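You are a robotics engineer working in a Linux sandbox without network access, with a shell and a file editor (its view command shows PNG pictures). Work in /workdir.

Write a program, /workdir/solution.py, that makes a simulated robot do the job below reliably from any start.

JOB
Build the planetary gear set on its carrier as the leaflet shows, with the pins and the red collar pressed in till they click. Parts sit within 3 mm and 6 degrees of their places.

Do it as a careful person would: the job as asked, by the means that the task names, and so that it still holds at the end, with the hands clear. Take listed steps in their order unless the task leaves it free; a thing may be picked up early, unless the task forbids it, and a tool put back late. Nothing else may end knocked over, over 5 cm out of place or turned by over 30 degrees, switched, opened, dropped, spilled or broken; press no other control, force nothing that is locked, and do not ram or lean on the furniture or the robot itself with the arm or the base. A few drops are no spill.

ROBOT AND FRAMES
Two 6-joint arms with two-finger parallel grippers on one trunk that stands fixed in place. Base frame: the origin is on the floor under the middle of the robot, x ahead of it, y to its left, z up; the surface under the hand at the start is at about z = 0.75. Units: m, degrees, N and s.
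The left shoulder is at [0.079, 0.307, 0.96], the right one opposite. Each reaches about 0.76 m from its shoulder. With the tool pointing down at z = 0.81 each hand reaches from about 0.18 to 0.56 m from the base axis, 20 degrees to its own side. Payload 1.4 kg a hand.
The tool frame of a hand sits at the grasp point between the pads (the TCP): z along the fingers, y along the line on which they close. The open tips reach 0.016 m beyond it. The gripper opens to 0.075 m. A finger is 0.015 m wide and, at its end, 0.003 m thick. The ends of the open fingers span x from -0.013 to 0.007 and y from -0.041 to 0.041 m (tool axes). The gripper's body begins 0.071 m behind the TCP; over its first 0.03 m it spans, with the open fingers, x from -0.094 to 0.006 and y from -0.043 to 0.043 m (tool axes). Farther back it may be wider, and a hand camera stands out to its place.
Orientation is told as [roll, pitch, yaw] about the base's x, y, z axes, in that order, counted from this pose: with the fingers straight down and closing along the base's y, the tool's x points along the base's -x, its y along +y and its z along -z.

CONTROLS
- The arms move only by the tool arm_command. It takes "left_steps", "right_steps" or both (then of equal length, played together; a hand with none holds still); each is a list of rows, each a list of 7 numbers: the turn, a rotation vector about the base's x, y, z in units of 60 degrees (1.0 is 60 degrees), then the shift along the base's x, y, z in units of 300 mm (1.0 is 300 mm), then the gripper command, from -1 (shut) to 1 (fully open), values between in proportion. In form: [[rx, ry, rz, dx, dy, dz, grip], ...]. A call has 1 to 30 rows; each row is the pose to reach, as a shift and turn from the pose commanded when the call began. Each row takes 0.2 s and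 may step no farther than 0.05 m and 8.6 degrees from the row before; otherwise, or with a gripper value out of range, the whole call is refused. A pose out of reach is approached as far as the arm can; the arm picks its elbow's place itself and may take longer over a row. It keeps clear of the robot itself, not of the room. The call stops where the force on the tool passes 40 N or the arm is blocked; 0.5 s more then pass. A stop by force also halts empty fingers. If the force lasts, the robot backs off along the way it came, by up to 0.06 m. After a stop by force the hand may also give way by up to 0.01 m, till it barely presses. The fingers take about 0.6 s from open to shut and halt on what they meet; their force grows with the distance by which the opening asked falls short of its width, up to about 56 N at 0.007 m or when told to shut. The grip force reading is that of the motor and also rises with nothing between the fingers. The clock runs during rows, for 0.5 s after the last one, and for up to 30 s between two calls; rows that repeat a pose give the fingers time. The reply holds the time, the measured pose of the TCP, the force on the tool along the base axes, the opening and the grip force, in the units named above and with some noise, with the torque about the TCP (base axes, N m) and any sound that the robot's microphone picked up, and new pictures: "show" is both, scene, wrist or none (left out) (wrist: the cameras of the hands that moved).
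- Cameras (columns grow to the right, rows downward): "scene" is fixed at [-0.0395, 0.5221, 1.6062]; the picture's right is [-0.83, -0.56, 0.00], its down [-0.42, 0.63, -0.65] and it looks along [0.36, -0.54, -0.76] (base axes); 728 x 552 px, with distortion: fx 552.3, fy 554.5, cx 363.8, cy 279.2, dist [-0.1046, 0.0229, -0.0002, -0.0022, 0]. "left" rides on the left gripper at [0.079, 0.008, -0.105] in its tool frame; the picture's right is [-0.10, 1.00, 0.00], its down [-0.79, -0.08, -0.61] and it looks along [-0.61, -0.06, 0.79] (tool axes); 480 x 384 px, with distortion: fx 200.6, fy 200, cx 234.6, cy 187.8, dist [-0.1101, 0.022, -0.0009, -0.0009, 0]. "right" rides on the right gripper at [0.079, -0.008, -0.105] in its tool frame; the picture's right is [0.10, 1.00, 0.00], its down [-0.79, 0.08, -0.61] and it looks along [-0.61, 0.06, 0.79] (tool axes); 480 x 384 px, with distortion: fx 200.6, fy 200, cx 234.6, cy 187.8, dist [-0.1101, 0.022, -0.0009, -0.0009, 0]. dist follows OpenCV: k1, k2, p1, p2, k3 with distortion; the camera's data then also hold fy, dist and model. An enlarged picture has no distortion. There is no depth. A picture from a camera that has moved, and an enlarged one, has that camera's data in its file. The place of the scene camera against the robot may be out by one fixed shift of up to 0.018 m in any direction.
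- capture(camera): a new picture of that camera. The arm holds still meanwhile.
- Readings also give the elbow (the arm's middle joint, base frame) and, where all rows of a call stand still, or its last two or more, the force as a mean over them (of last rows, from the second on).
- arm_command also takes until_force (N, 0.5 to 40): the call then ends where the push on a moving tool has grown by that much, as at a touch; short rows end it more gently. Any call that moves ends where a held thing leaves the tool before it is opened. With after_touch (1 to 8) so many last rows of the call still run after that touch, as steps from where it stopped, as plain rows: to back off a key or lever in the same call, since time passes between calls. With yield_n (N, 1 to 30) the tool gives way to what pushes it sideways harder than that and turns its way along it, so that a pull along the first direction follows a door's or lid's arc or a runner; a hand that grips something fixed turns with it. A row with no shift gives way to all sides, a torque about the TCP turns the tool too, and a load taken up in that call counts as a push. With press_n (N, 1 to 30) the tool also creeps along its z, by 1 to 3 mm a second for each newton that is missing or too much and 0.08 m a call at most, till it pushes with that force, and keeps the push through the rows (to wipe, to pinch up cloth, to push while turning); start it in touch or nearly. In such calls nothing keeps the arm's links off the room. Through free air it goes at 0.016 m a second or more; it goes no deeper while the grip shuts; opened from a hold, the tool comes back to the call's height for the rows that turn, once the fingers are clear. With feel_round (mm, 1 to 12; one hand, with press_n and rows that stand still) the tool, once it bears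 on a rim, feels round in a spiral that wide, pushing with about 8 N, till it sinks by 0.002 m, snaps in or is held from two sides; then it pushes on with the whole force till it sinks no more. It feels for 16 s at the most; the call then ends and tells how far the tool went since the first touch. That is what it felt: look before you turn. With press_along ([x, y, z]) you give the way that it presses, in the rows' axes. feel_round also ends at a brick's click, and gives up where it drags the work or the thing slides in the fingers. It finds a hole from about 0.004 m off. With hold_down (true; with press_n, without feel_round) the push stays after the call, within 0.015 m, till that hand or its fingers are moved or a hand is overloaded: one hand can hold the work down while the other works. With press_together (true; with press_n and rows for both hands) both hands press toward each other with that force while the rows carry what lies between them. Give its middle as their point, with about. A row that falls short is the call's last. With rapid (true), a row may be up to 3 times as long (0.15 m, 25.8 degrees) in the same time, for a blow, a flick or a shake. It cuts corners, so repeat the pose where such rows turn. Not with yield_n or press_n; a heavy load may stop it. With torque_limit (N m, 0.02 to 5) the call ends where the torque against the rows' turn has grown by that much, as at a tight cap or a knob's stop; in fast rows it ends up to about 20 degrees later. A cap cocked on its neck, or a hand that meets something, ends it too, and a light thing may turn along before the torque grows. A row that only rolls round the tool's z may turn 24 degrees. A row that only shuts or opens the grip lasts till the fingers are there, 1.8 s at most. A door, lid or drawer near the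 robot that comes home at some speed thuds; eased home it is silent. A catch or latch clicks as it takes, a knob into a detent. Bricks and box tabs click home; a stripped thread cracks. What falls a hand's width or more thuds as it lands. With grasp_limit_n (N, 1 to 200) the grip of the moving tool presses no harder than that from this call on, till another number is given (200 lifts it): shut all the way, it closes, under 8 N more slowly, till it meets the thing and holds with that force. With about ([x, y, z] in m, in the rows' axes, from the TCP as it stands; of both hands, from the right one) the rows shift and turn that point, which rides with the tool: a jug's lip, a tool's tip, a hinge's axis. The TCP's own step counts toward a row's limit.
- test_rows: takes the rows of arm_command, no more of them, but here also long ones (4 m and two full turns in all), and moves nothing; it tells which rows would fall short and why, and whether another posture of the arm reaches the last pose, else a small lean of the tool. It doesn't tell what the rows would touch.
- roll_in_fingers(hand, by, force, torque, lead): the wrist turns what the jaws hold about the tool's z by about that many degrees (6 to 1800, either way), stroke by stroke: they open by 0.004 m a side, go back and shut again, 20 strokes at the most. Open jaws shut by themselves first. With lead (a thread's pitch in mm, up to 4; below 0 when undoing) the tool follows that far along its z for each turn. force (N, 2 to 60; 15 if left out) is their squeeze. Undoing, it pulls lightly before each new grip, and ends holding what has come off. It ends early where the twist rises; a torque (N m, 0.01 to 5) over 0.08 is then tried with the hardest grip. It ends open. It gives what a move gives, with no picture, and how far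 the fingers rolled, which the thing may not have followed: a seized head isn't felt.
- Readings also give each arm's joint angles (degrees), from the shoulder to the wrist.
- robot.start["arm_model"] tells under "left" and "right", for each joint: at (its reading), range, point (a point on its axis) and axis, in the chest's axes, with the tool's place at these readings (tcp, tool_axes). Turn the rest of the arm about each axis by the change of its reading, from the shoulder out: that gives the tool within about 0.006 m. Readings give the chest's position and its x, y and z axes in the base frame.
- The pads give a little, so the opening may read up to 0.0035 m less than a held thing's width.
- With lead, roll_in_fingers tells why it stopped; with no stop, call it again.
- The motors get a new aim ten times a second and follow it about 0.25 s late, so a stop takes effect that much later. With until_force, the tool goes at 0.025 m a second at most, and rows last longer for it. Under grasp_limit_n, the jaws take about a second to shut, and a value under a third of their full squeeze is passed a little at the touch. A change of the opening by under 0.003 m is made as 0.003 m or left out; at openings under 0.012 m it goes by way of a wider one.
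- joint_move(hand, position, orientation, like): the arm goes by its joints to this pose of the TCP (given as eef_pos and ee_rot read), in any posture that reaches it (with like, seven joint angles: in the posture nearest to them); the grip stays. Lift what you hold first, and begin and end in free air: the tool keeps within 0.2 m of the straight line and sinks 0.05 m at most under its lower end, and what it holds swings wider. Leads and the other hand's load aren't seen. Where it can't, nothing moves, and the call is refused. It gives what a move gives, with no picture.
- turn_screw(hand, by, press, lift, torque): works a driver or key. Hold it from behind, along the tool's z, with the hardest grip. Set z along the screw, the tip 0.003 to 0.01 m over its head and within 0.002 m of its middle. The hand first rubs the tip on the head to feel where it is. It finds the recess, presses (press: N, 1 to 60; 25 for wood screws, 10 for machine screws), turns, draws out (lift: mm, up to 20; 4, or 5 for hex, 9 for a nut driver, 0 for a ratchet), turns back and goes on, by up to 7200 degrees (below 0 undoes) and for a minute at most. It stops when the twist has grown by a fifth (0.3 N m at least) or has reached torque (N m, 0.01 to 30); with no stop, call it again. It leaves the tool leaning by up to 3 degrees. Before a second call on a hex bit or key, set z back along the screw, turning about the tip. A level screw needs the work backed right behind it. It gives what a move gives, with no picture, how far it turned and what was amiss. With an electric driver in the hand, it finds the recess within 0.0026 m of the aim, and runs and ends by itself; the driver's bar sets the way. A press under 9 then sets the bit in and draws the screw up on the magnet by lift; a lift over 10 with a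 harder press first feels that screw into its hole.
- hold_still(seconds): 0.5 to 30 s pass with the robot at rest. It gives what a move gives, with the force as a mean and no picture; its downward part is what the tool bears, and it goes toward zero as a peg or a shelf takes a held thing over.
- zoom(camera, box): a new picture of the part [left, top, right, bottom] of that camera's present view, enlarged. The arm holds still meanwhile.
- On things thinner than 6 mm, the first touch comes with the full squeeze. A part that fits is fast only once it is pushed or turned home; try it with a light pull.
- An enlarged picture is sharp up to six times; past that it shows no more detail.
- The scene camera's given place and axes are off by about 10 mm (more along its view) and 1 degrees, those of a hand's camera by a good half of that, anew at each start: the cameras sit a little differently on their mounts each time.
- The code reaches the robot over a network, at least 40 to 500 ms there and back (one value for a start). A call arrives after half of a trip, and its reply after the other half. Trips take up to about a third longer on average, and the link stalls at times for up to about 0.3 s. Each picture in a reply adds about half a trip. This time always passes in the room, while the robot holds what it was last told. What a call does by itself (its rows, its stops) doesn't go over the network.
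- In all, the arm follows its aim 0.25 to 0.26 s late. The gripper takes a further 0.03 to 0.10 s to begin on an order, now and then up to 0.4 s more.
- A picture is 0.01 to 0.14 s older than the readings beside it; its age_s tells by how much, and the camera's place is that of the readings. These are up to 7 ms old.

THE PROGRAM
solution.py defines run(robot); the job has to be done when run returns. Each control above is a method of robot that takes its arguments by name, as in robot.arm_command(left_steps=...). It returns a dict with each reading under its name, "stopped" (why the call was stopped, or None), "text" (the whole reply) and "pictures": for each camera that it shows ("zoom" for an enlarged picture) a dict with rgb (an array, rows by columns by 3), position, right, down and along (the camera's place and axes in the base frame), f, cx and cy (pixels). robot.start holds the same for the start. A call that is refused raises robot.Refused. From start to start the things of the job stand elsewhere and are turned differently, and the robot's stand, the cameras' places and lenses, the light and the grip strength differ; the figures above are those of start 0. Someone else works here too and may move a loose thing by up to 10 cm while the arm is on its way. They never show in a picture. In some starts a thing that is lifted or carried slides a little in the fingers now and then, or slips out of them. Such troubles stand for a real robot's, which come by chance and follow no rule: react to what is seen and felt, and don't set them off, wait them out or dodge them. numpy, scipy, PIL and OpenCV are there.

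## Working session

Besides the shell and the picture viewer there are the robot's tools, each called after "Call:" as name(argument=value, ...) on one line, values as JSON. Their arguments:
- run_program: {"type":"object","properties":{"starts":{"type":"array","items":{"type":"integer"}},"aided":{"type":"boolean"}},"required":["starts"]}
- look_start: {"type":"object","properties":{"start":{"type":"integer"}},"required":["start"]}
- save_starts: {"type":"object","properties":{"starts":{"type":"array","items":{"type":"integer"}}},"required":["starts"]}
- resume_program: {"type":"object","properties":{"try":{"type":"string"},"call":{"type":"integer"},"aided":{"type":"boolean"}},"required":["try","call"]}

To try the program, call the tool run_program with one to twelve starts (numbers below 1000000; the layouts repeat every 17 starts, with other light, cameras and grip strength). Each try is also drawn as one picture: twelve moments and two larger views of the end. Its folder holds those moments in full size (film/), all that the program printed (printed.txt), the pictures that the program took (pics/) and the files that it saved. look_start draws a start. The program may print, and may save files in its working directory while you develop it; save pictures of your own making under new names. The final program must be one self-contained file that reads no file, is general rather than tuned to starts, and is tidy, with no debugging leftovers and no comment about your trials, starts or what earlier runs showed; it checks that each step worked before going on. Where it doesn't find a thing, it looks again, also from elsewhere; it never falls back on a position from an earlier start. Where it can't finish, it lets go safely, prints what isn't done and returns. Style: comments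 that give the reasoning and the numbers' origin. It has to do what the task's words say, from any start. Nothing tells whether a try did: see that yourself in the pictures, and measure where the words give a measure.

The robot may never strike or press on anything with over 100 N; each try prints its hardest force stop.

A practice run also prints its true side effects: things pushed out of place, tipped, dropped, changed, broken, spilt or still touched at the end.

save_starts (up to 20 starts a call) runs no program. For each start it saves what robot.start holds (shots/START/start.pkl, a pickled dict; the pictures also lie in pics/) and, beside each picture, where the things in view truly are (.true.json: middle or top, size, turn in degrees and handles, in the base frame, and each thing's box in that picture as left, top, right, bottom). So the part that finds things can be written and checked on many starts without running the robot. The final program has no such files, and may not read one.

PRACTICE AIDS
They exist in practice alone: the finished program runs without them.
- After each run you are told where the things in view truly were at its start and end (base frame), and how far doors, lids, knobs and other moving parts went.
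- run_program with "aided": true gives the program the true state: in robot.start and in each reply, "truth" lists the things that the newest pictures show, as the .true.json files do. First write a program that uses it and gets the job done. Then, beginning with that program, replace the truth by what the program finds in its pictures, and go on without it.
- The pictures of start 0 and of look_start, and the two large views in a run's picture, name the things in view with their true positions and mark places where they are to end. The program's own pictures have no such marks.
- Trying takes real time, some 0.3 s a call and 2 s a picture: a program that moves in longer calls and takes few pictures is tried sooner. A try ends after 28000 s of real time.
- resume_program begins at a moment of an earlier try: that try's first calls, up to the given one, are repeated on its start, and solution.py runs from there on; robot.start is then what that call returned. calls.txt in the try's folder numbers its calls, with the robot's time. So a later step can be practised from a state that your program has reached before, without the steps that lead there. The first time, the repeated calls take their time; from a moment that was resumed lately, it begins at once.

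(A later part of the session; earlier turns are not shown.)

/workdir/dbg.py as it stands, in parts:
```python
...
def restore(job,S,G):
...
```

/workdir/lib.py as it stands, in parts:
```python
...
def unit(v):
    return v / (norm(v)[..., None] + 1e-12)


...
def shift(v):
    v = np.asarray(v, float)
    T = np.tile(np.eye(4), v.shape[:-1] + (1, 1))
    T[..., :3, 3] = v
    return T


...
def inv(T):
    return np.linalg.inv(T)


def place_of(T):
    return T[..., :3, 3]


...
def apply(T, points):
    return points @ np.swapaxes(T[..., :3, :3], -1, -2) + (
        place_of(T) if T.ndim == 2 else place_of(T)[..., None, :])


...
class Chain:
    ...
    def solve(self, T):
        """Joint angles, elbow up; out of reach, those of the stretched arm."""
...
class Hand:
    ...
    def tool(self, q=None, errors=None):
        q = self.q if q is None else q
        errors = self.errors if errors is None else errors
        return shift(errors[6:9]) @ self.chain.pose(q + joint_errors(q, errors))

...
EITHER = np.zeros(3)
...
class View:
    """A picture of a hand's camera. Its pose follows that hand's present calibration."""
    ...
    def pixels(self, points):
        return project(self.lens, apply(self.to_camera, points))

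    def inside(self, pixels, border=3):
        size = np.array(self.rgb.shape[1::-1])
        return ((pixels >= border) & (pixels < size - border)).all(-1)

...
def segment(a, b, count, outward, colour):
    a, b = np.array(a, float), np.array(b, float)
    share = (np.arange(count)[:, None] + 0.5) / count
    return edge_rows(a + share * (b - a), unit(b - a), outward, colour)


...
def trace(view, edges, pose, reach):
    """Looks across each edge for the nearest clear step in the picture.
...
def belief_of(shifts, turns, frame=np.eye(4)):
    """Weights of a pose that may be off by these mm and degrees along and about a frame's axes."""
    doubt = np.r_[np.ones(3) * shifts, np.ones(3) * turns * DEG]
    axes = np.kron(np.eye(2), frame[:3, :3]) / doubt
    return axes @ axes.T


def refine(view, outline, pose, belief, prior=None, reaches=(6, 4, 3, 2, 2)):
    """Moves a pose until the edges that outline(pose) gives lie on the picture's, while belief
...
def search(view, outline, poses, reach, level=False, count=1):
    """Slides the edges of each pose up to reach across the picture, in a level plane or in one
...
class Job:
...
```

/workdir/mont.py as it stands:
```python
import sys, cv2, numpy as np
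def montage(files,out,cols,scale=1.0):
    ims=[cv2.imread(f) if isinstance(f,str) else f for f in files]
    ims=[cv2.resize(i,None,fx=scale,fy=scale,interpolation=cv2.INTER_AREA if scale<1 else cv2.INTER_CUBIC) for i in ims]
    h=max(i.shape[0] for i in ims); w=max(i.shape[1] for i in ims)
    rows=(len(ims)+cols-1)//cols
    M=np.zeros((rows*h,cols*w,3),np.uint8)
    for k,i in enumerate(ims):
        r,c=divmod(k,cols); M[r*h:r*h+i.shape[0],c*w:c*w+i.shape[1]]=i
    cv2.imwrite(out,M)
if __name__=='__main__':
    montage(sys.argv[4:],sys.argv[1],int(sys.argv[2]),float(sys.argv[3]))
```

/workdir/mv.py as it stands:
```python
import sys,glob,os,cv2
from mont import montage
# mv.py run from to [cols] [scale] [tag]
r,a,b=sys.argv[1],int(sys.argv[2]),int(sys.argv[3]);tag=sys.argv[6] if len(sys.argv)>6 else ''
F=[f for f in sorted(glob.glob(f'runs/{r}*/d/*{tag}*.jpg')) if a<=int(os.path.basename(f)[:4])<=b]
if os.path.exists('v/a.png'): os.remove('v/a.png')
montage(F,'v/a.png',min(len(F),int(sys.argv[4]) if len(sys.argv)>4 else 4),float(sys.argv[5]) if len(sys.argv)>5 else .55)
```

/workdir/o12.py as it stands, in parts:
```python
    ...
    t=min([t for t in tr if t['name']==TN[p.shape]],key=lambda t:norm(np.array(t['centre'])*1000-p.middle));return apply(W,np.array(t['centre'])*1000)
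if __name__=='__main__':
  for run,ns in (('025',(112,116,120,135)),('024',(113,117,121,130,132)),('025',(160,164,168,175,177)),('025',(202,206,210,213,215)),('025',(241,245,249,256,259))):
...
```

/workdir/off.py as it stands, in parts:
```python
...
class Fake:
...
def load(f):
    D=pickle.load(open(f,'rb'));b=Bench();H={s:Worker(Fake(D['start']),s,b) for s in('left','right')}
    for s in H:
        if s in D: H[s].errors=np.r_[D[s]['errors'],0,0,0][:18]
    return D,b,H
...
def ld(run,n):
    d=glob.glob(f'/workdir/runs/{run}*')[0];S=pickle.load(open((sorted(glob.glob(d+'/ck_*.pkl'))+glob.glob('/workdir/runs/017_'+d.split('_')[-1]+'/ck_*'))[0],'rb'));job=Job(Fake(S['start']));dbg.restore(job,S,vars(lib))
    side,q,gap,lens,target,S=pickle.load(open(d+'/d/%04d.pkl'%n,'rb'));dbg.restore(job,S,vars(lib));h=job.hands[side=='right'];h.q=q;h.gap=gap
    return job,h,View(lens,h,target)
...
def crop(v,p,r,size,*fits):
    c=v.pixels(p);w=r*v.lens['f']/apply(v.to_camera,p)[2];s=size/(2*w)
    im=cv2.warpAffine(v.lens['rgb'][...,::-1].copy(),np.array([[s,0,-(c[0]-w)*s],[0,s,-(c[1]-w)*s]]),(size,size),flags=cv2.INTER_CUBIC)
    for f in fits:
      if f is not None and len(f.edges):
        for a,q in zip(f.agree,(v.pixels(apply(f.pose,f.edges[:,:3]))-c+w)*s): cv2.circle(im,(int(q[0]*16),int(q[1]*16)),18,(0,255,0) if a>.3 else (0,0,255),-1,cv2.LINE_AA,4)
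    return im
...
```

View /workdir/v/a.png

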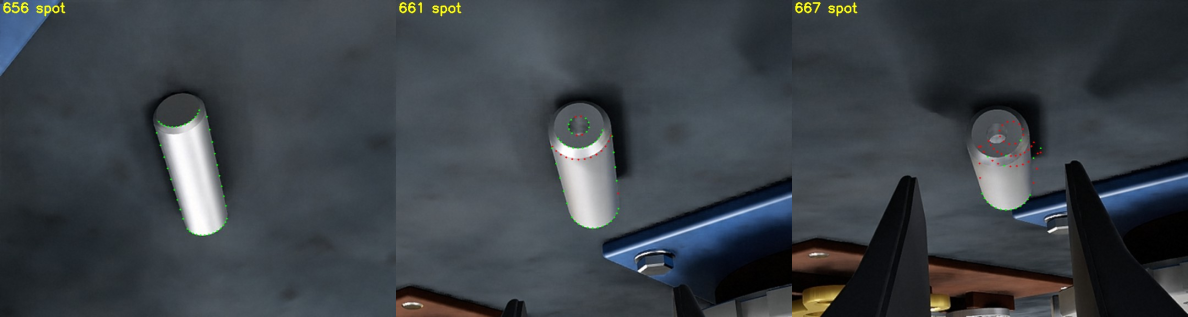

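```bash
cd /workdir && ./lg 029_start19 0 9999 'sink|travel|options' | grep -E 'FOUND|TROUBLE|PICK|STOP' | head -24; echo; ./lg 029_start20 0 135 'options' | head -50
```

```text
  99 PICK left pin [472.7 85.4 763.5 -89.8 52.0 -0.0] 0.00
 135 PICK left pin [453.2 99.7 783.3 -22.3 24.9 0.3] 0.00
 180 PICK right pin [416.7 65.5 766.7 133.1 40.0 -0.0] 0.00
 217 PICK right pin [374.1 -215.2 783.1 7.4 19.9 -0.2] 0.00
 294 PICK left pin [396.1 15.0 764.3 43.9 43.0 -0.0] 0.00
 328 PICK left pin [438.1 84.0 783.2 -22.6 24.9 -0.4] 0.00
 374 PICK right pin [392.6 -137.0 763.8 12.9 49.0 -0.0] 0.00
 390 TROUBLE the fingers missed the pin
 393 TROUBLE the pin is not where it was
 407 FOUND pin [416.6 -126.8 754.3] pinion pin [411.0 -127.0 756.0] yaw -176.0 tilt 90
 413 PICK left pin [416.8 -108.3 762.7 -85.9 49.0 -0.0] 0.00
 415 TROUBLE the pin is not where it was
 431 FOUND pin [419.4 -125.5 754.9] pinion pin [411.0 -127.0 756.0] yaw -176.0 tilt 90
 436 TROUBLE the pin is not where it was
 522 FOUND pin [416.8 -126.4 754.2] pinion pin [411.0 -127.0 756.0] yaw -176.0 tilt 90
 526 PICK left pin [416.7 -109.9 763.2 -85.8 46.0 0.0] 0.00
 528 TROUBLE the pin is not where it was
 611 TROUBLE a pin cannot be found
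 674 FOUND pin [417.9 -127.3 754.2] pinion pin [411.0 -127.0 756.0] yaw -176.0 tilt 90
 678 PICK left pin [416.8 -110.1 763.1 -85.7 46.0 -0.0] 0.00
 680 TROUBLE the pin is not where it was
 760 TROUBLE a pin cannot be found
 815 FOUND pin [485.1 558.2 757.1] bore plug [310.0 458.0 760.0] yaw -90.0 tilt 0
 816 TROUBLE the left hand met something on its way

   1    travel left [0.3 -0.4 0.6 0.2 0.1 -0.5] [1.5 0.4 0.8]
   2    travel right [-0.6 -1.7 0.9 -0.1 0.4 0.2] [0.3 -0.7 0.5]
   3    travel left [1.3 2.5 1.4 -0.2 -0.3 0.2] [-0.3 1.3 -0.7]
   5    travel left [-1.7 -1.5 1.6 0.1 -0.2 -0.9] [-2.4 -0.5 -0.4]
   7    travel left [0.7 1.4 -2.5 -0.3 0.5 0.4] [0.4 -0.7 -0.2]
   9    travel left [-1.2 -0.8 1.1 0.0 0.0 -0.3] [-2.2 0.4 -1.1]
  11    travel left [-0.0 -1.8 -2.7 0.1 0.3 -0.3] [0.5 0.2 0.1]
  13    travel left [-0.8 2.9 3.1 -0.1 -0.5 0.3] [-1.6 0.2 -0.5]
  15    travel left [1.8 0.5 -0.3 -0.0 -0.1 0.0] [1.7 0.6 1.5]
  17    travel left [0.9 1.7 1.0 -0.1 0.1 0.3] [1.2 -0.5 0.2]
  19    travel left [-0.9 -1.2 0.5 -0.1 -0.0 -0.2] [0.0 -1.2 -0.2]
  21    travel left [-0.4 1.0 0.7 -0.2 -0.0 0.6] [-1.9 0.4 -0.5]
  23    travel left [-0.3 -1.2 1.8 0.2 -0.1 -0.5] [-1.1 -1.2 -0.5]
  25    travel left [0.0 2.8 -1.7 0.0 0.5 0.3] [1.4 -0.5 1.2]
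  27    travel left [0.3 0.2 0.3 0.0 0.2 -0.1] [0.0 0.0 0.0]
  28    travel right [1.3 -1.8 1.7 -0.1 -0.6 -0.0] [-1.0 -0.3 -0.8]
  30    travel right [-1.3 0.7 1.1 -0.2 0.1 0.5] [-1.1 -0.7 0.3]
  32    travel right [0.1 -1.0 -3.5 0.2 0.6 -0.6] [0.4 -0.3 -0.4]
  34    travel right [-2.2 1.4 0.1 -0.1 0.3 -0.4] [-1.5 0.5 0.0]
  36    travel right [0.7 3.0 -0.3 -0.1 0.3 0.3] [-0.3 0.2 0.6]
  38    travel right [1.0 -1.9 3.4 -0.0 -0.5 -0.2] [-1.9 -0.3 -1.2]
  40    travel right [0.3 -1.1 -0.6 -0.0 0.1 -0.1] [1.7 -0.9 -0.2]
  42    travel right [0.8 -1.3 0.4 -0.0 0.1 -0.2] [1.2 0.4 0.9]
  44    travel right [0.3 2.4 0.4 0.3 -0.1 0.1] [-0.3 0.7 0.1]
  46    travel right [-1.5 -1.1 0.3 0.4 0.0 -0.8] [-2.0 0.0 0.7]
  48    travel right [-0.8 1.3 0.9 -0.3 0.1 0.7] [-1.6 0.2 -0.3]
  50    travel right [-0.2 -2.4 -2.2 -0.0 0.5 -0.2] [0.2 -1.1 -0.1]
  52    travel right [0.9 0.2 1.4 -0.2 0.0 0.2] [1.1 0.2 -0.1]
  53    travel left [0.4 3.9 0.7 0.1 0.1 0.2] [-0.8 1.7 -0.4]
  55    travel left [-0.5 -1.6 -0.8 0.2 0.2 0.0] [0.6 0.0 0.7]
  57    travel left [0.2 1.5 -1.1 0.3 0.2 0.1] [1.4 -0.1 0.3]
  59    travel left [1.2 1.7 0.8 -0.3 0.2 0.1] [-0.8 3.3 -0.4]
  61    travel left [-1.5 -1.1 -2.0 0.2 0.7 0.2] [0.5 -0.3 0.9]
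  63    travel left [0.9 1.7 3.1 -0.3 -0.2 0.5] [-0.9 -0.1 -0.9]
  65    travel left [2.0 1.6 -2.6 0.4 0.5 -0.2] [0.9 0.4 -0.8]
  67    travel left [-1.4 -2.1 4.9 -0.1 -0.4 -0.2] [0.7 -1.0 0.4]
  69    travel left [2.4 0.7 -1.0 0.1 -0.1 -0.2] [1.2 0.4 0.3]
  70    travel right [0.2 -0.9 -0.6 0.2 0.5 -0.2] [0.2 -2.5 -1.8]
  73    travel right [-0.2 1.8 -0.0 -0.4 0.2 -0.0] [1.9 0.5 -0.1]
  75    travel right [0.9 -0.7 -1.0 -0.1 0.3 0.1] [0.9 -0.5 0.4]
  77    travel right [1.4 -2.6 1.4 0.0 -0.1 -0.6] [0.5 -0.5 0.1]
  79    travel right [1.3 -1.5 4.7 0.2 -0.1 0.0] [-1.1 -1.8 -0.1]
  81    travel right [1.0 2.5 -1.0 -0.3 0.0 0.0] [0.2 -0.1 -0.9]
  83    travel right [-0.1 -1.1 -0.5 0.1 0.3 0.2] [-0.6 -1.0 0.3]
  85    travel right [-1.8 0.5 2.1 -0.1 -0.1 -0.1] [-1.6 -0.6 0.8]
  87    travel right [1.4 1.1 0.2 -0.0 -0.0 0.4] [0.7 -0.3 1.1]
  87 found [1, 1, 1, 1, 4, 1, 4] [615.5 10.9 782.0]
  87 [0.3 -0.0 0.2 -1.4 2.6 1.4 3.1 -0.8 6.5 -3.8 1.4 23.1 -0.8 -0.3 0.0 -0.6 -0.0 -0.3]
  87 [-0.1 -0.2 0.2 -1.4 1.9 -0.8 -3.1 0.8 1.9 -3.8 5.5 2.6 -0.0 0.1 -0.1 -0.4 -0.5 -0.9]
  88    travel left [-1.8 1.9 2.6 -0.2 -0.0 0.3] [-1.3 0.3 0.6]
```

```bash
cd /workdir && ./lg 029_start20 87 150 'options|travel' | head -50; ./lg 029_start19 368 416 'options|travel|sink'; python3 mv.py 029_start19 370 440 5 0.4
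```

```text
  87 found [1, 1, 1, 1, 4, 1, 4] [615.5 10.9 782.0]
  87 [0.3 -0.0 0.2 -1.4 2.6 1.4 3.1 -0.8 6.5 -3.8 1.4 23.1 -0.8 -0.3 0.0 -0.6 -0.0 -0.3]
  87 [-0.1 -0.2 0.2 -1.4 1.9 -0.8 -3.1 0.8 1.9 -3.8 5.5 2.6 -0.0 0.1 -0.1 -0.4 -0.5 -0.9]
  89 spot pin [8.9 8.1] [3.1 -3.5 -0.1 0.9 -0.0 0.2] [477.0 391.4 755.5] pinion pin [471.0 394.0 756.0] yaw 89.0 tilt 90
  89 socket -0.65 0.01
  91 PICK left pin [478.7 387.9 765.8 -1.8 22.0 0.0] 0.00
  93 spot pin [9.7] [0.3 1.2 -3.1 -0.6 0.0 -0.4] [480.1 387.9 755.7] pinion pin [471.0 394.0 756.0] yaw 89.0 tilt 90
  94    sink 36.00 [-0.2 -2.0 1.4 0.2 0.1 -0.1] [-0.9 -0.6 0.4] 52.00
  95    sink 27 [1.0 0.8 2.5 0.3 -0.2 -0.1] [-0.1 0.2 0.3] 52.00
  96    sink 20 [0.2 0.7 0.9 0.3 -0.1 -0.0] [-0.4 -0.9 0.4] 52.00
  97    sink 15 [-0.7 0.4 -0.3 0.3 -0.1 -0.1] [-0.4 -0.3 0.5] 52.00
  98    sink 12 [-0.4 0.5 -0.5 0.3 -0.1 -0.0] [-0.8 0.3 0.5] 52.00
  99 spot pin [9.7] [4.7 -2.5 -2.8 0.1 -0.0 -0.2] [480.5 389.1 752.3] pinion pin [471.0 394.0 756.0] yaw 89.0 tilt 90
 100    sink 9 [-4.7 3.2 2.4 0.2 0.4 0.6] [-3.9 0.1 3.7] 52.00
 100 TROUBLE the fingers could not get down to the pin
 103 spot pin [9.3 8.6] [-0.1 -0.4 -1.1 -0.3 0.4 0.2] [594.1 283.7 756.0] pinion pin [588.0 290.0 756.0] yaw 32.0 tilt 90
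 103 socket -0.65 0.02
 105 PICK left pin [592.8 285.3 764.8 -58.7 25.0 0.0] 0.00
 107 spot pin [9.8] [0.7 -1.9 -3.4 -0.5 0.9 -1.5] [594.0 283.3 754.8] pinion pin [588.0 290.0 756.0] yaw 32.0 tilt 90
 108    sink 36.00 [0.8 -0.8 2.6 0.2 -0.2 -0.0] [-1.3 -0.4 0.6] 52.00
 109    sink 27 [0.4 -0.7 3.8 0.2 -0.3 -0.1] [-0.1 -0.9 0.5] 52.00
 110    sink 20 [0.7 -0.4 0.6 0.2 -0.2 -0.1] [-0.9 0.8 1.9] 52.00
 111    sink 15 [0.4 -0.2 -1.0 0.2 -0.3 -0.1] [-0.1 0.5 0.6] 52.00
 112    sink 12 [-1.3 0.2 -1.3 0.2 -0.0 -0.1] [-1.1 -0.8 0.0] 52.00
 113 spot pin [8.8] [-0.2 -1.0 1.1 0.3 -0.5 0.3] [595.0 281.0 751.0] pinion pin [588.0 290.0 756.0] yaw 32.0 tilt 90
 114    sink 9 [0.2 1.5 -1.2 -0.2 -0.3 0.0] [1.1 -0.2 1.5] 52.00
 115    sink 6 [0.0 1.5 1.7 -0.2 -0.3 0.0] [0.7 -0.6 1.2] 52.00
 116    sink 4 [0.0 1.5 3.6 -0.2 -0.3 0.1] [1.0 0.1 2.4] 52.00
 117    sink 2 [0.4 0.9 5.1 -0.1 -0.2 0.4] [-1.5 0.7 2.9] 52.00
 118    sink 0 [0.4 0.7 6.9 -0.1 -0.3 0.6] [-0.7 0.8 4.8] 51.70
 118 TROUBLE the fingers could not get down to the pin
 122 spot pin [9.5 9.2] [-0.3 -0.7 0.0 2.2 -2.4 1.1] [543.7 -130.4 754.5] pinion pin [540.0 -123.0 756.0] yaw -137.0 tilt 90
 122 socket -0.68 0.44
 124 PICK right pin [528.1 -144.5 764.0 42.4 46.0 -0.0] 0.00
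 126 spot pin [8.3] [-0.1 -0.5 0.0 -0.8 0.9 -0.2] [543.2 -130.8 755.5] pinion pin [540.0 -123.0 756.0] yaw -137.0 tilt 90
 127    sink 36.00 [-3.2 1.7 -4.2 0.2 0.6 0.1] [-0.8 0.3 -0.4] 28.30
 128    sink 27 [0.6 2.1 6.4 0.1 -0.3 0.3] [0.6 -0.1 0.2] 28.30
 129    sink 20 [2.2 1.2 3.4 0.1 -0.6 0.2] [0.4 -0.2 1.5] 28.30
 130    sink 15 [0.0 -0.1 -0.4 -0.2 -0.2 -0.0] [-0.5 0.2 -0.4] 28.30
 131    sink 12 [0.2 -0.3 -0.3 -0.2 -0.3 -0.1] [0.8 0.2 0.2] 28.30
 132 spot pin [8.1] [-0.5 0.1 -0.5 -0.1 0.1 0.1] [543.1 -131.3 755.9] pinion pin [540.0 -123.0 756.0] yaw -137.0 tilt 90
 133    sink 9 [-0.2 -1.1 -0.9 -0.2 -0.0 -0.2] [1.2 0.8 -1.1] 28.30
 134    sink 6 [0.1 -1.1 0.3 -0.1 -0.0 -0.2] [0.7 0.7 0.4] 28.30
 135    sink 4 [0.3 -0.9 -0.4 -0.1 -0.1 -0.1] [0.5 -0.3 0.3] 28.30
 136    sink 2 [0.3 -1.0 0.8 -0.2 -0.0 -0.2] [-0.7 -0.6 0.5] 28.30
 137    sink 0 [1.3 -0.9 2.4 -0.1 -0.2 -0.3] [-1.9 -2.0 2.4] 28.30
 138    sink 0 [1.2 -0.8 2.4 -0.0 -0.3 -0.3] [-1.7 -1.5 4.9] 28.30
 139 gripped 10.50 [1.2 1.1 2.1 0.1 -0.4 -0.1]
 140 lifted 10.50 [0.8 0.1 -1.1] [-17.9 0.1 33.7]
 140 CARRY 9.54 [572.3 -92.2 786.5 135.0 -44.8 -0.1]
 372 spot pin [9.8 9.0] [1.7 1.8 0.3 1.1 0.3 -0.1] [399.7 -136.8 755.0] pinion pin [394.0 -137.0 756.0] yaw 13.0 tilt 90
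 372 socket -0.79 0.02
 374 PICK right pin [392.6 -137.0 763.8 12.9 49.0 -0.0] 0.00
 377 spot pin [8.3] [-3.2 -0.7 2.6 1.0 0.3 3.7] [401.5 -135.0 755.7] pinion pin [394.0 -137.0 756.0] yaw 13.0 tilt 90
 383 spot pin [7.1] [-0.1 0.6 -0.1 -0.5 -0.2 1.5] [397.2 -136.0 758.7] pinion pin [394.0 -137.0 756.0] yaw 13.0 tilt 90
 389 gripped 0.00 [-1.1 -1.1 -1.5 0.0 0.3 -0.5]
 390 TROUBLE the fingers missed the pin
 393 spot pin [0.0 0.0] None [396.6 -135.6 758.4] pinion pin [411.0 -127.0 756.0] yaw -176.0 tilt 90
 393 TROUBLE the pin is not where it was
 407 FOUND pin [416.6 -126.8 754.3] pinion pin [411.0 -127.0 756.0] yaw -176.0 tilt 90
 411 spot pin [2.7 2.1] [1.7 -2.6 0.4 0.0 0.0 -0.2] [416.6 -126.8 754.3] pinion pin [411.0 -127.0 756.0] yaw -176.0 tilt 90
 411 socket 0.75 0.44
 413 PICK left pin [416.8 -108.3 762.7 -85.9 49.0 -0.0] 0.00
 415 spot pin [0.0] None [418.3 -129.4 754.7] pinion pin [411.0 -127.0 756.0] yaw -176.0 tilt 90
 415 TROUBLE the pin is not where it was
```

View /workdir/v/a.png

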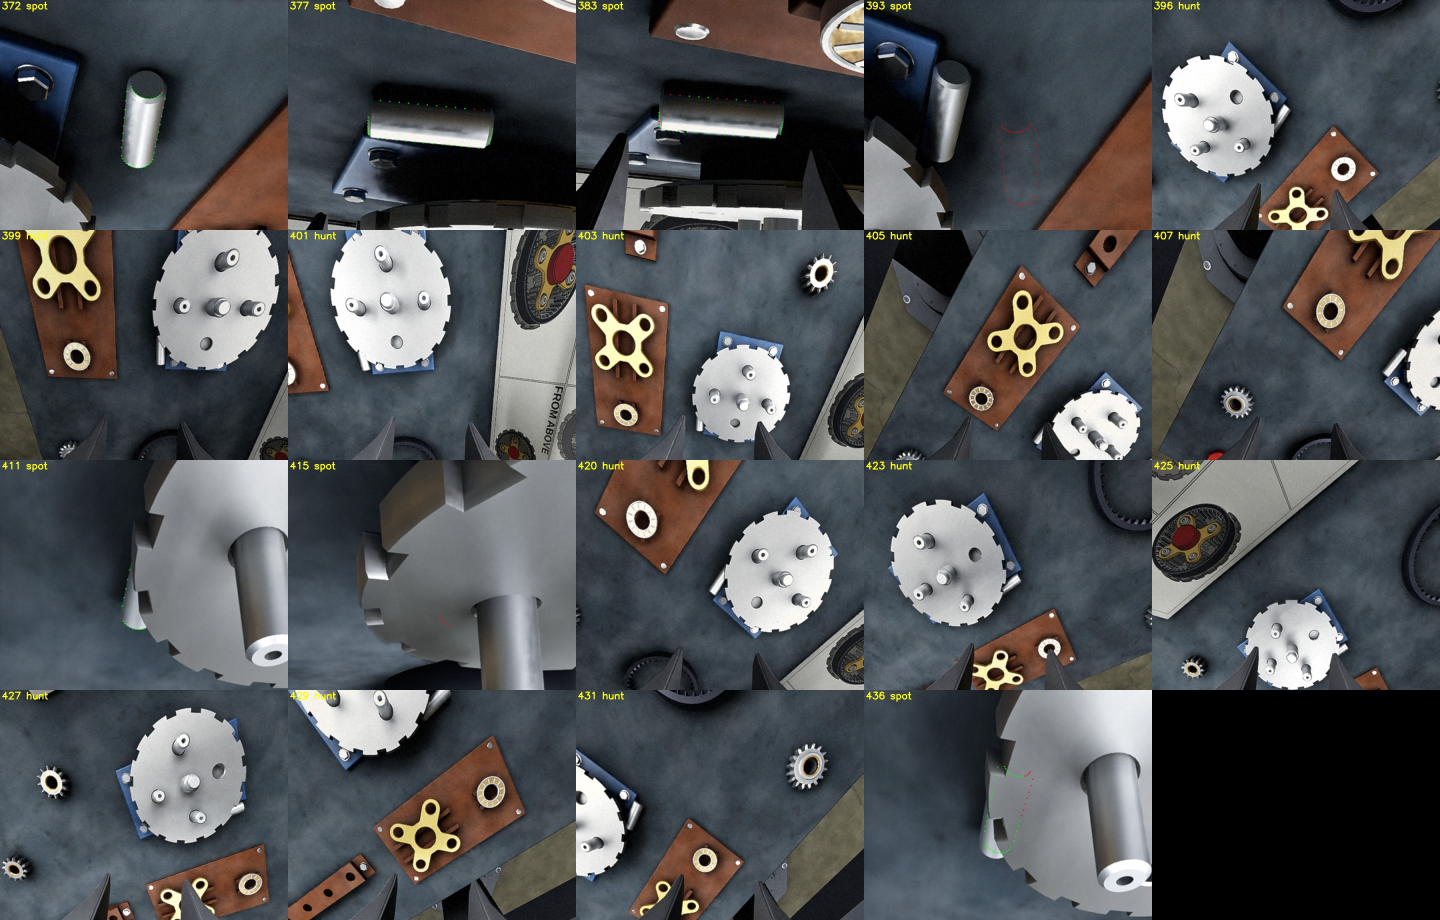

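```bash
cd /workdir && for f in runs/02[5-9]*/log.txt; do echo -n "$(dirname $f | cut -d/ -f2) "; grep -A2 ' found \[' $f | awk 'NR==1{printf "%s %s  ",$10,$11} NR>1{printf "| %s %s %s  %s %s %s ",$11,$12,$13,$14,$15,$16}'; echo; done | sort -t_ -k2 | uniq | head -40; ls runs/029_start20/pics | head -5; ls runs/029_start20/pics | wc -l
```

```text
029_start0 [399.9 -77.4  | 3.1 -0.6 -1.5  -0.4 -0.3 0.1 | -5.3 0.2 4.4  0.1 -0.2 -0.1 
026_start0 [400.4 -77.4  | 3.0 -0.4 -1.9  -0.4 -0.3 0.1 | -5.2 0.0 5.0  0.2 -0.2 -0.1 
029_start19 [467.4 -79.1  | 1.0 -1.1 -9.6  0.2 0.2 0.0 | -1.6 -0.8 -7.2  0.0 -0.0 0.1 
026_start2 [467.2 -79.1  | 2.7 4.2 -5.5  -0.5 0.3 -0.1 | 0.7 -4.5 3.2  -0.5 0.5 0.1 
029_start20 [615.5 10.9  | -3.8 1.4 23.1  -0.8 -0.3 0.0 | -3.8 5.5 2.6  -0.0 0.1 -0.1 
029_start23 [507.7 15.7  | 16.1 0.5 -7.4  -0.1 0.0 -0.1 | -5.0 -2.7 5.9  -0.1 0.5 0.1 
029_start25 [509.4 -29.7  | 9.5 1.3 -9.4  0.4 -0.3 -0.0 | -3.7 4.5 4.4  -0.6 -0.7 -0.0 
029_start28 [447.3 -28.6  | -0.3 -2.2 6.8  -0.4 -0.7 -0.0 | 2.1 -0.8 -2.8  -0.1 0.0 0.0 
029_start31 [405.9 -27.5  | 13.9 5.0 -7.3  -0.5 -0.4 -0.0 | 6.3 -1.8 -14.0  -0.6 -0.1 0.0 
029_start33 [460.3 -79.0  | -6.8 0.3 4.2  0.2 -0.1 -0.0 | -4.0 -3.8 -4.1  -0.1 0.5 0.1 
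025_start5 
026_start5 [556.3 71.7  | -4.6 -5.5 8.0  0.0 -0.1 0.1 | -6.6 0.4 2.9  -0.4 -0.4 -0.0 
026_start6 [508.0 16.4  | -3.4 1.1 5.9  -0.0 -1.1 -0.1 | 8.0 -0.9 -20.9  0.3 -0.6 0.1 
000_left.json
000_left.png
000_right.json
000_right.png
000_scene.json
276
```

```bash
cd /workdir && cat > o16.py <<'E'
from off import *
import sys
ims=[]
for run,n in [('029_start19',423),('029_start19',396),('029_start28',504),('029_start28',667)]:
    job,h,v=ld(run,n)
    p=apply(v.tool,np.array([0,0,8.]))
    ims.append(crop(v,p,v.gap/2+16,560))
    print(v.gap,h.side,v.lens['f'])
cv2.imwrite('v/a.png',np.vstack([np.hstack(ims[:2])[100:460],np.hstack(ims[2:])[100:460]]))
E
rm -f v/a.png; python3 o16.py
```

```text
51.7 right 346.0
51.7 right 341.3
18.599999999999998 right 342.0
27.5 left 874.6
```

View /workdir/v/a.png

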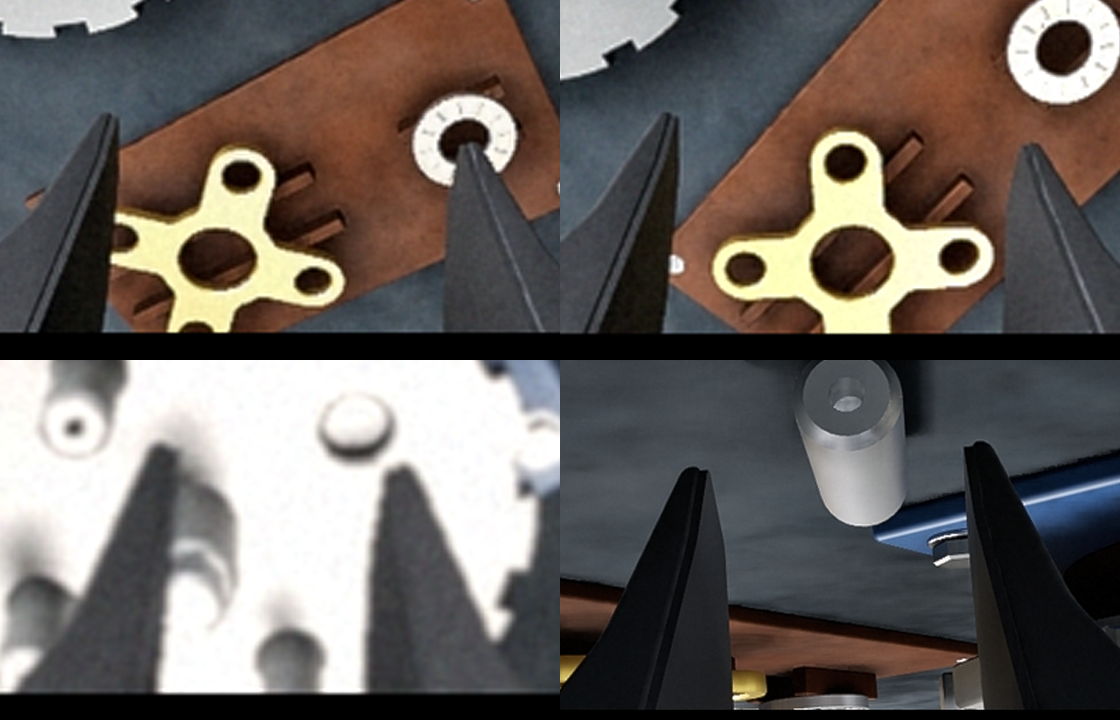

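```bash
cd /workdir && cat > o17.py <<'E'
from off import *
import sys,os
def fingers(p,gap):
    xf,zt,xb,slope,t0,t1=p
    out=[]
    for s in(-1,1):
        y=s*gap/2
        out+=[segment((xf,y+s*(t0+t1*2),zt-2),(xf,y+s*(t0+t1*20),zt-20),10,s*Y,EITHER),
              segment((xf,y+s*.5,zt),(xf,y+s*(t0-.7),zt),3,Z,EITHER),
              segment((xf-1.5,y,zt),(xb+1.5,y,zt),8,Z,EITHER),
              segment((xb-2*slope,y,zt-2),(xb-14*slope,y,zt-14),10,unit(Z*slope-X),EITHER)]
    return np.vstack(out)
P0=[6,16,-6,1,2.5,.23]
def views():
    V=[]
    for d in sorted(glob.glob('runs/029_*')+glob.glob('runs/026_start[256]')):
        S=pickle.load(open(sorted(glob.glob(d+'/ck_*.pkl'))[0],'rb'));job=Job(Fake(S['start']));dbg.restore(job,S,vars(lib));cnt={'left':0,'right':0}
        for f in sorted(glob.glob(d+'/d/*_spot.jpg')+glob.glob(d+'/d/*_hunt.jpg')+glob.glob(d+'/d/*_seat.jpg')):
            side,q,gap,lens,target,St=pickle.load(open(f[:f.rindex('_')]+'.pkl','rb'));h=job.hands[side=='right'];h.q=q;h.gap=gap
            if gap<38 or cnt[side]>=6: continue
            v=View(lens,h,target)
            if v.inside(v.pixels(apply(v.tool,fingers(P0,gap)[:,:3]))).mean()>.8: V.append((d[5:],side,v));cnt[side]+=1
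    return V
def fit(v,p):
    E=fingers(p,v.gap);ol=lambda T:E[v.inside(v.pixels(apply(T,E[:,:3])))]
    tip=v.tool@shift(16*Z);ray=unit(place_of(tip)-v.eye)
    best=[refine(v,ol,T,belief_of(10,.4),reaches=(6,4,3,2,2)) for s,T in search(v,ol,[shift(k*ray)@v.tool for k in (0,-4,4,-8,8,-12,12)],10)]
    return best[0]
if __name__=='__main__':
    V=views();print(len(V));ims=[]
    for d,side,v in V:
        f=fit(v,P0);c=(inv(v.tool)@f.pose)[:3,3]
        print(d,side,'gap %.0f f %.0f sup %.2f'%(v.gap,v.lens['f'],f.support),c.round(1))
        if len(ims)<40: ims.append(crop(v,apply(v.tool,6*Z),v.gap/2+14,400,f)[110:290])
    ims=ims[::3][:12];cv2.imwrite('v/a.png',np.vstack([np.hstack(ims[i:i+3]) for i in range(0,len(ims)-2,3)]))
E
rm -f v/a.png; python3 o17.py
```

```text
92
026_start2 right gap 52 f 847 sup 0.81 [-0.5  1.5 -2.3]
026_start2 left gap 49 f 935 sup 0.87 [-0.1 -1.9 -1.7]
026_start2 left gap 39 f 336 sup 0.74 [ 0.  -2.  -2.2]
026_start2 left gap 39 f 341 sup 0.75 [-0.  -1.9 -1.9]
026_start5 left gap 52 f 790 sup 0.98 [-0.7  1.5 -2.8]
026_start5 left gap 52 f 791 sup 0.98 [-0.5  1.5 -3.1]
026_start5 left gap 49 f 839 sup 0.98 [-0.4  1.5 -3.5]
026_start5 left gap 39 f 280 sup 0.66 [-0.1  1.4 -4.2]
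026_start5 left gap 59 f 726 sup 0.89 [-0.1  1.6 -3.6]
026_start5 left gap 50 f 322 sup 0.87 [-0.7  1.4 -3.4]
026_start5 right gap 48 f 870 sup 0.80 [ 0.1 -0.3 -1.7]
026_start6 left gap 52 f 807 sup 0.95 [ 1.2  0.5 -1.3]
026_start6 right gap 52 f 933 sup 0.80 [-1.2 -0.7 -4. ]
026_start6 left gap 52 f 802 sup 0.97 [ 1.2  0.5 -1.3]
026_start6 left gap 52 f 808 sup 0.75 [ 1.   0.4 -1.3]
026_start6 right gap 49 f 1003 sup 0.87 [-1.6 -0.6 -3.2]
026_start6 right gap 39 f 385 sup 0.92 [-1.3 -0.8 -4. ]
026_start6 right gap 59 f 844 sup 0.84 [-1.1 -0.6 -3.4]
026_start6 right gap 50 f 394 sup 0.88 [-1.5 -0.7 -4.4]
026_start6 left gap 48 f 886 sup 0.97 [ 1.1  0.5 -1.3]
026_start6 left gap 40 f 420 sup 0.85 [ 0.8  0.4 -1.2]
026_start6 left gap 48 f 884 sup 0.93 [ 1.1  0.5 -1.3]
026_start6 right gap 50 f 343 sup 0.86 [-0.9 -0.8 -4.1]
029_start0 left gap 52 f 856 sup 0.86 [-0.7  1.1 -1. ]
029_start0 left gap 52 f 865 sup 0.83 [-0.8  1.1 -1.1]
029_start0 left gap 59 f 343 sup 0.81 [-1.   1.  -0.9]
029_start19 right gap 52 f 852 sup 0.77 [-0.   1.3 -2.4]
029_start19 right gap 52 f 341 sup 0.89 [-0.1  1.2 -2.9]
029_start19 right gap 52 f 339 sup 0.58 [-0.2  1.3 -3.1]
029_start19 right gap 52 f 343 sup 0.74 [-0.2  1.3 -3. ]
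029_start19 right gap 52 f 338 sup 0.87 [-0.1  1.2 -2.8]
029_start19 right gap 52 f 341 sup 0.64 [-0.2  1.1 -3.9]
029_start20 left gap 52 f 721 sup 0.89 [3.4 0.  3.8]
029_start20 left gap 52 f 722 sup 0.94 [ 3.3 -0.1  3.9]
029_start20 left gap 52 f 714 sup 0.93 [ 3.3 -0.1  4.1]
029_start20 left gap 52 f 730 sup 0.83 [3.4 0.1 3.6]
029_start20 left gap 52 f 722 sup 0.88 [2.9 0.1 4.1]
029_start20 left gap 52 f 714 sup 0.94 [3.4 0.1 3.7]
029_start23 left gap 52 f 935 sup 0.73 [ 0.6 -1.2 -1.3]
029_start23 right gap 52 f 808 sup 0.68 [ 1.7  0.7 -2.1]
029_start23 left gap 52 f 930 sup 0.81 [-0.2 -1.3 -0.2]
029_start23 left gap 52 f 924 sup 0.88 [-0.1 -1.3 -0.2]
029_start23 right gap 52 f 799 sup 0.75 [ 1.7  0.7 -2. ]
029_start23 left gap 49 f 989 sup 0.75 [ 0.  -1.4 -0.7]
029_start23 left gap 39 f 392 sup 0.70 [-1.3 -1.3  1.3]
029_start23 right gap 59 f 744 sup 0.94 [ 1.4  0.8 -1.5]
029_start23 right gap 51 f 380 sup 0.82 [ 1.5  0.6 -2.2]
029_start23 left gap 48 f 1011 sup 0.89 [-0.1 -1.3 -0.4]
029_start23 right gap 48 f 881 sup 0.87 [ 1.2  0.7 -1.3]
029_start23 right gap 40 f 393 sup 0.88 [ 1.7  0.5 -2.5]
029_start25 left gap 52 f 315 sup 0.88 [ 0.4 -1.8 -2.1]
029_start25 right gap 52 f 806 sup 0.79 [ 1.3  1.4 -0.6]
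029_start25 left gap 52 f 927 sup 0.64 [ 0.1 -1.7 -2.1]
029_start25 right gap 52 f 801 sup 0.73 [ 1.   1.3 -0.1]
029_start25 left gap 52 f 909 sup 0.98 [-0.4 -1.8 -1.1]
029_start25 right gap 49 f 862 sup 0.89 [ 1.   1.4 -0. ]
029_start25 left gap 48 f 994 sup 0.94 [ 0.2 -1.8 -1.9]
029_start25 left gap 40 f 392 sup 0.88 [-0.2 -1.8 -1.8]
029_start25 right gap 59 f 750 sup 0.54 [ 1.3  1.3 -0.7]
029_start25 right gap 51 f 385 sup 0.72 [0.5 1.3 0.5]
029_start25 right gap 48 f 884 sup 0.81 [0.8 1.3 0.3]
029_start25 left gap 48 f 1019 sup 0.67 [-0.5 -1.8 -1.3]
029_start28 right gap 52 f 866 sup 0.65 [-0.2 -0.5 -3.6]
029_start28 left gap 52 f 339 sup 0.93 [ 0.2 -0.1 -0.9]
029_start28 left gap 52 f 315 sup 0.72 [-0.1  0.  -1.5]
029_start28 left gap 52 f 321 sup 0.64 [ 0.   0.2 -2.2]
029_start28 left gap 52 f 339 sup 0.85 [-0.  -0.  -0.6]
029_start28 left gap 52 f 338 sup 0.75 [-0.   0.  -0.6]
029_start31 left gap 52 f 928 sup 0.89 [-1.5  0.9 -2.3]
029_start31 left gap 52 f 933 sup 0.80 [-1.2  0.8 -2.4]
029_start31 left gap 52 f 922 sup 0.89 [-1.7  0.8 -2.1]
029_start31 left gap 42 f 934 sup 0.79 [-1.1  1.  -3. ]
029_start31 left gap 52 f 344 sup 0.91 [-1.7  0.7 -2.3]
029_start31 left gap 49 f 980 sup 0.84 [-1.8  0.8 -2.2]
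029_start31 right gap 49 f 343 sup 0.82 [ 0.3 -0.5 -2.7]
029_start31 right gap 49 f 993 sup 0.94 [-0.  -0.2 -1.8]
029_start31 right gap 49 f 991 sup 0.91 [ 0.  -0.2 -1.9]
029_start31 right gap 49 f 341 sup 0.72 [ 0.1 -0.5 -3. ]
029_start31 right gap 59 f 856 sup 0.87 [ 0.3 -0.2 -1.9]
029_start31 right gap 51 f 389 sup 0.84 [ 0.1 -0.4 -2.3]
029_start33 left gap 52 f 796 sup 0.84 [-0.9  0.  -3. ]
029_start33 right gap 52 f 853 sup 0.88 [ 0.6 -0.3 -1.2]
029_start33 left gap 49 f 860 sup 0.82 [-0.9 -0.1 -3. ]
029_start33 left gap 49 f 861 sup 0.82 [-1.1  0.  -2.7]
029_start33 left gap 49 f 840 sup 0.99 [-1.3 -0.1 -2.7]
029_start33 left gap 39 f 385 sup 0.69 [-1.4 -0.1 -2.4]
029_start33 right gap 59 f 782 sup 0.93 [ 0.4 -0.2 -0.6]
029_start33 right gap 50 f 380 sup 0.90 [ 0.5 -0.4 -1.2]
029_start33 right gap 48 f 940 sup 0.90 [ 0.5 -0.3 -1. ]
029_start33 right gap 40 f 393 sup 0.84 [ 0.7 -0.3 -1.5]
029_start33 left gap 48 f 874 sup 0.98 [-1.  -0.1 -2.8]
029_start33 right gap 48 f 933 sup 0.96 [ 0.7 -0.3 -1.4]
```

View /workdir/v/a.png

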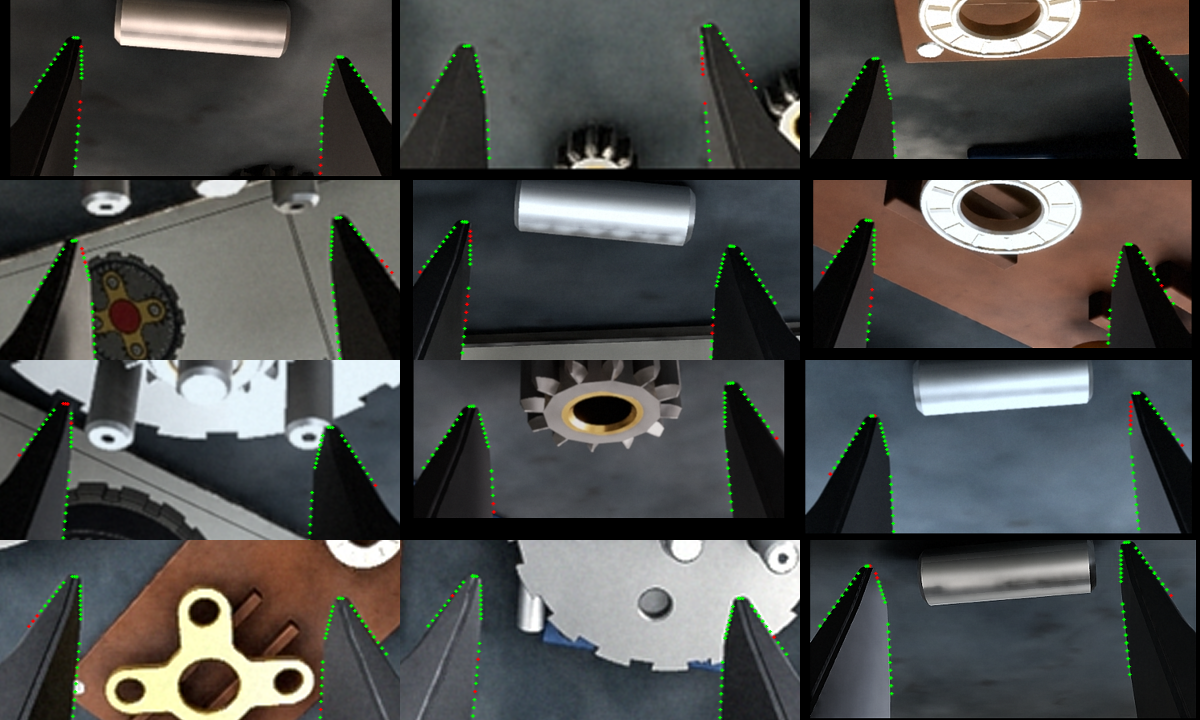

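```bash
cd /workdir && cat > o18.py <<'E'
from o17 import *
import collections
V=[x for x in views() if x[2].lens['f']>600]
def fing(p,gap): return fingers(p[:6],gap+p[6])
p=np.array(P0+[.7])
F=[]
for d,side,v in V:
    F.append(fit(v,P0).pose)
for it in range(5):
    H=1e-3*np.eye(4);g=0;R=collections.defaultdict(list);free=[2,3,4,5]
    for k,(d,side,v) in enumerate(V):
        E0=fing(p,v.gap);m=v.inside(v.pixels(apply(F[k],E0[:,:3])));E=E0[m]
        f=refine(v,lambda T:E,F[k],belief_of(10,.3),prior=v.tool,reaches=(3,2,2));T=F[k]=f.pose
        R[d,side].append(apply(inv(v.tool)@T,np.array([0,0,12.]))-[0,0,12])
        found,n,w=trace(v,E,T,3);X_=apply(T,E[:,:3]);u=v.pixels(X_);r=((found-u)*n).sum(1)
        J=np.stack([((v.pixels(X_+.01*e)-u)*n).sum(1)/.01 for e in np.eye(3)],1)
        Jp=np.array([((v.pixels(apply(T,fing(p+1e-3*np.eye(7)[j],v.gap)[m,:3]))-u)*n).sum(1)/1e-3 for j in free]).T
        W=w/(1+(r/1.)**2);Jp=Jp-J@np.linalg.solve((J.T*W)@J+1e-3*np.eye(3),(J.T*W)@Jp);H=H+(Jp.T*W)@Jp;g=g+(Jp.T*W)@r
    p[free]+=np.linalg.solve(H,g)
    M=np.array([np.mean(x,0) for k,x in R.items() if k!=('029_start20','left')]);m=M.mean(0)
    ray=unit(np.array([-79,0,117.]));up=np.array([ray[2],0,-ray[0]])
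    print(p.round(2),'mean along %.2f up %.2f'%(m@ray,m@up),'sd',M.std(0),'within',np.vstack([np.array(x)-np.mean(x,0) for x in R.values() if len(x)>1]).std(0))
    p[6]-=m@ray*50/140;p[0]+=m@up/up[0];p[2]+=m@up/up[0]
print(p)
for d in sorted({x[0] for x in V}):
    S=pickle.load(open(sorted(glob.glob('runs/'+d+'/ck_*.pkl'))[0],'rb'));job=Job(Fake(S['start']));q0=[h.q.copy() for h in job.hands];dbg.restore(job,S,vars(lib))
    for h,q in zip(job.hands,q0):
        h.q=q;h.gap=75;v=View(S['start']['pictures'][h.side],h,None);E=fing(p,75);ol=lambda T:E
        f=refine(v,ol,v.tool,belief_of(10,.3),reaches=(6,4,3,2,2))
        if (d,h.side) in R: print(d,h.side,'%.2f'%f.support,(apply(inv(v.tool)@f.pose,12*Z)-12*Z).round(1),np.mean(R[d,h.side],0).round(1))
E
python3 o18.py
```

```text
[ 6.   16.   -5.32  0.88  2.73  0.19  0.7 ] mean along 0.38 up -1.03 sd [0.84 1.11 0.96] within [0.21 0.05 0.29]
[ 4.76 16.   -6.42  0.89  2.8   0.18  0.56] mean along -0.44 up -0.08 sd [0.84 1.1  0.93] within [0.18 0.03 0.26]
[ 4.66 16.   -6.54  0.89  2.81  0.18  0.72] mean along -0.09 up 0.01 sd [0.84 1.11 0.94] within [0.17 0.03 0.25]
[ 4.67 16.   -6.54  0.89  2.82  0.18  0.75] mean along -0.01 up 0.01 sd [0.84 1.11 0.94] within [0.17 0.03 0.25]
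[ 4.68 16.   -6.53  0.89  2.82  0.18  0.75] mean along -0.00 up 0.00 sd [0.84 1.11 0.94] within [0.17 0.03 0.25]
[ 4.69 16.   -6.53  0.89  2.82  0.18  0.76]
026_start2 left 0.90 [ 0.6 -2.4 -0.2] [ 0.1 -2.1  0.2]
026_start2 right 0.87 [ 0.1  1.4 -0.8] [-0.3  1.7 -0.6]
026_start5 left 0.82 [ 0.2  1.2 -1.8] [-0.3  1.4 -1.6]
026_start5 right 0.68 [ 0.6 -0.5 -0.2] [ 0.4 -0.2  0.2]
026_start6 left 0.77 [1.7 0.3 0.2] [1.2 0.3 0.5]
026_start6 right 0.62 [-0.9 -0.8 -2.4] [-1.2 -0.5 -1.7]
029_start0 left 0.91 [-0.1  0.7  0.1] [-0.7  1.   0.9]
029_start19 right 0.80 [ 0.5  1.2 -0.5] [ 0.   1.4 -0.5]
029_start20 left 0.51 [-1.  -0.4  1.2] [ 3.3 -0.2  5.4]
029_start23 left 0.83 [ 0.6 -1.7  0.8] [-0.2 -1.5  1.5]
029_start23 right 0.72 [ 2.2  0.7 -0.6] [ 1.7  0.9 -0.1]
029_start25 left 0.84 [ 0.5 -2.3 -0.2] [-0.2 -1.9  0.5]
029_start25 right 0.68 [1.6 1.1 1.1] [1.2 1.3 1.7]
029_start28 right 0.59 [-0.4 -0.2 -1.2] [-0.2 -0.1 -0.6]
029_start31 left 0.97 [-0.9  0.5 -0.9] [-1.6  0.6 -0.4]
029_start31 right 0.79 [ 1.1 -0.5 -1.8] [ 0.2 -0.1  0.1]
029_start33 left 0.94 [-0.4 -0.5 -1.4] [-0.8 -0.2 -0.9]
029_start33 right 0.67 [ 1.1 -0.4  0.4] [ 0.7 -0.   0.9]
```

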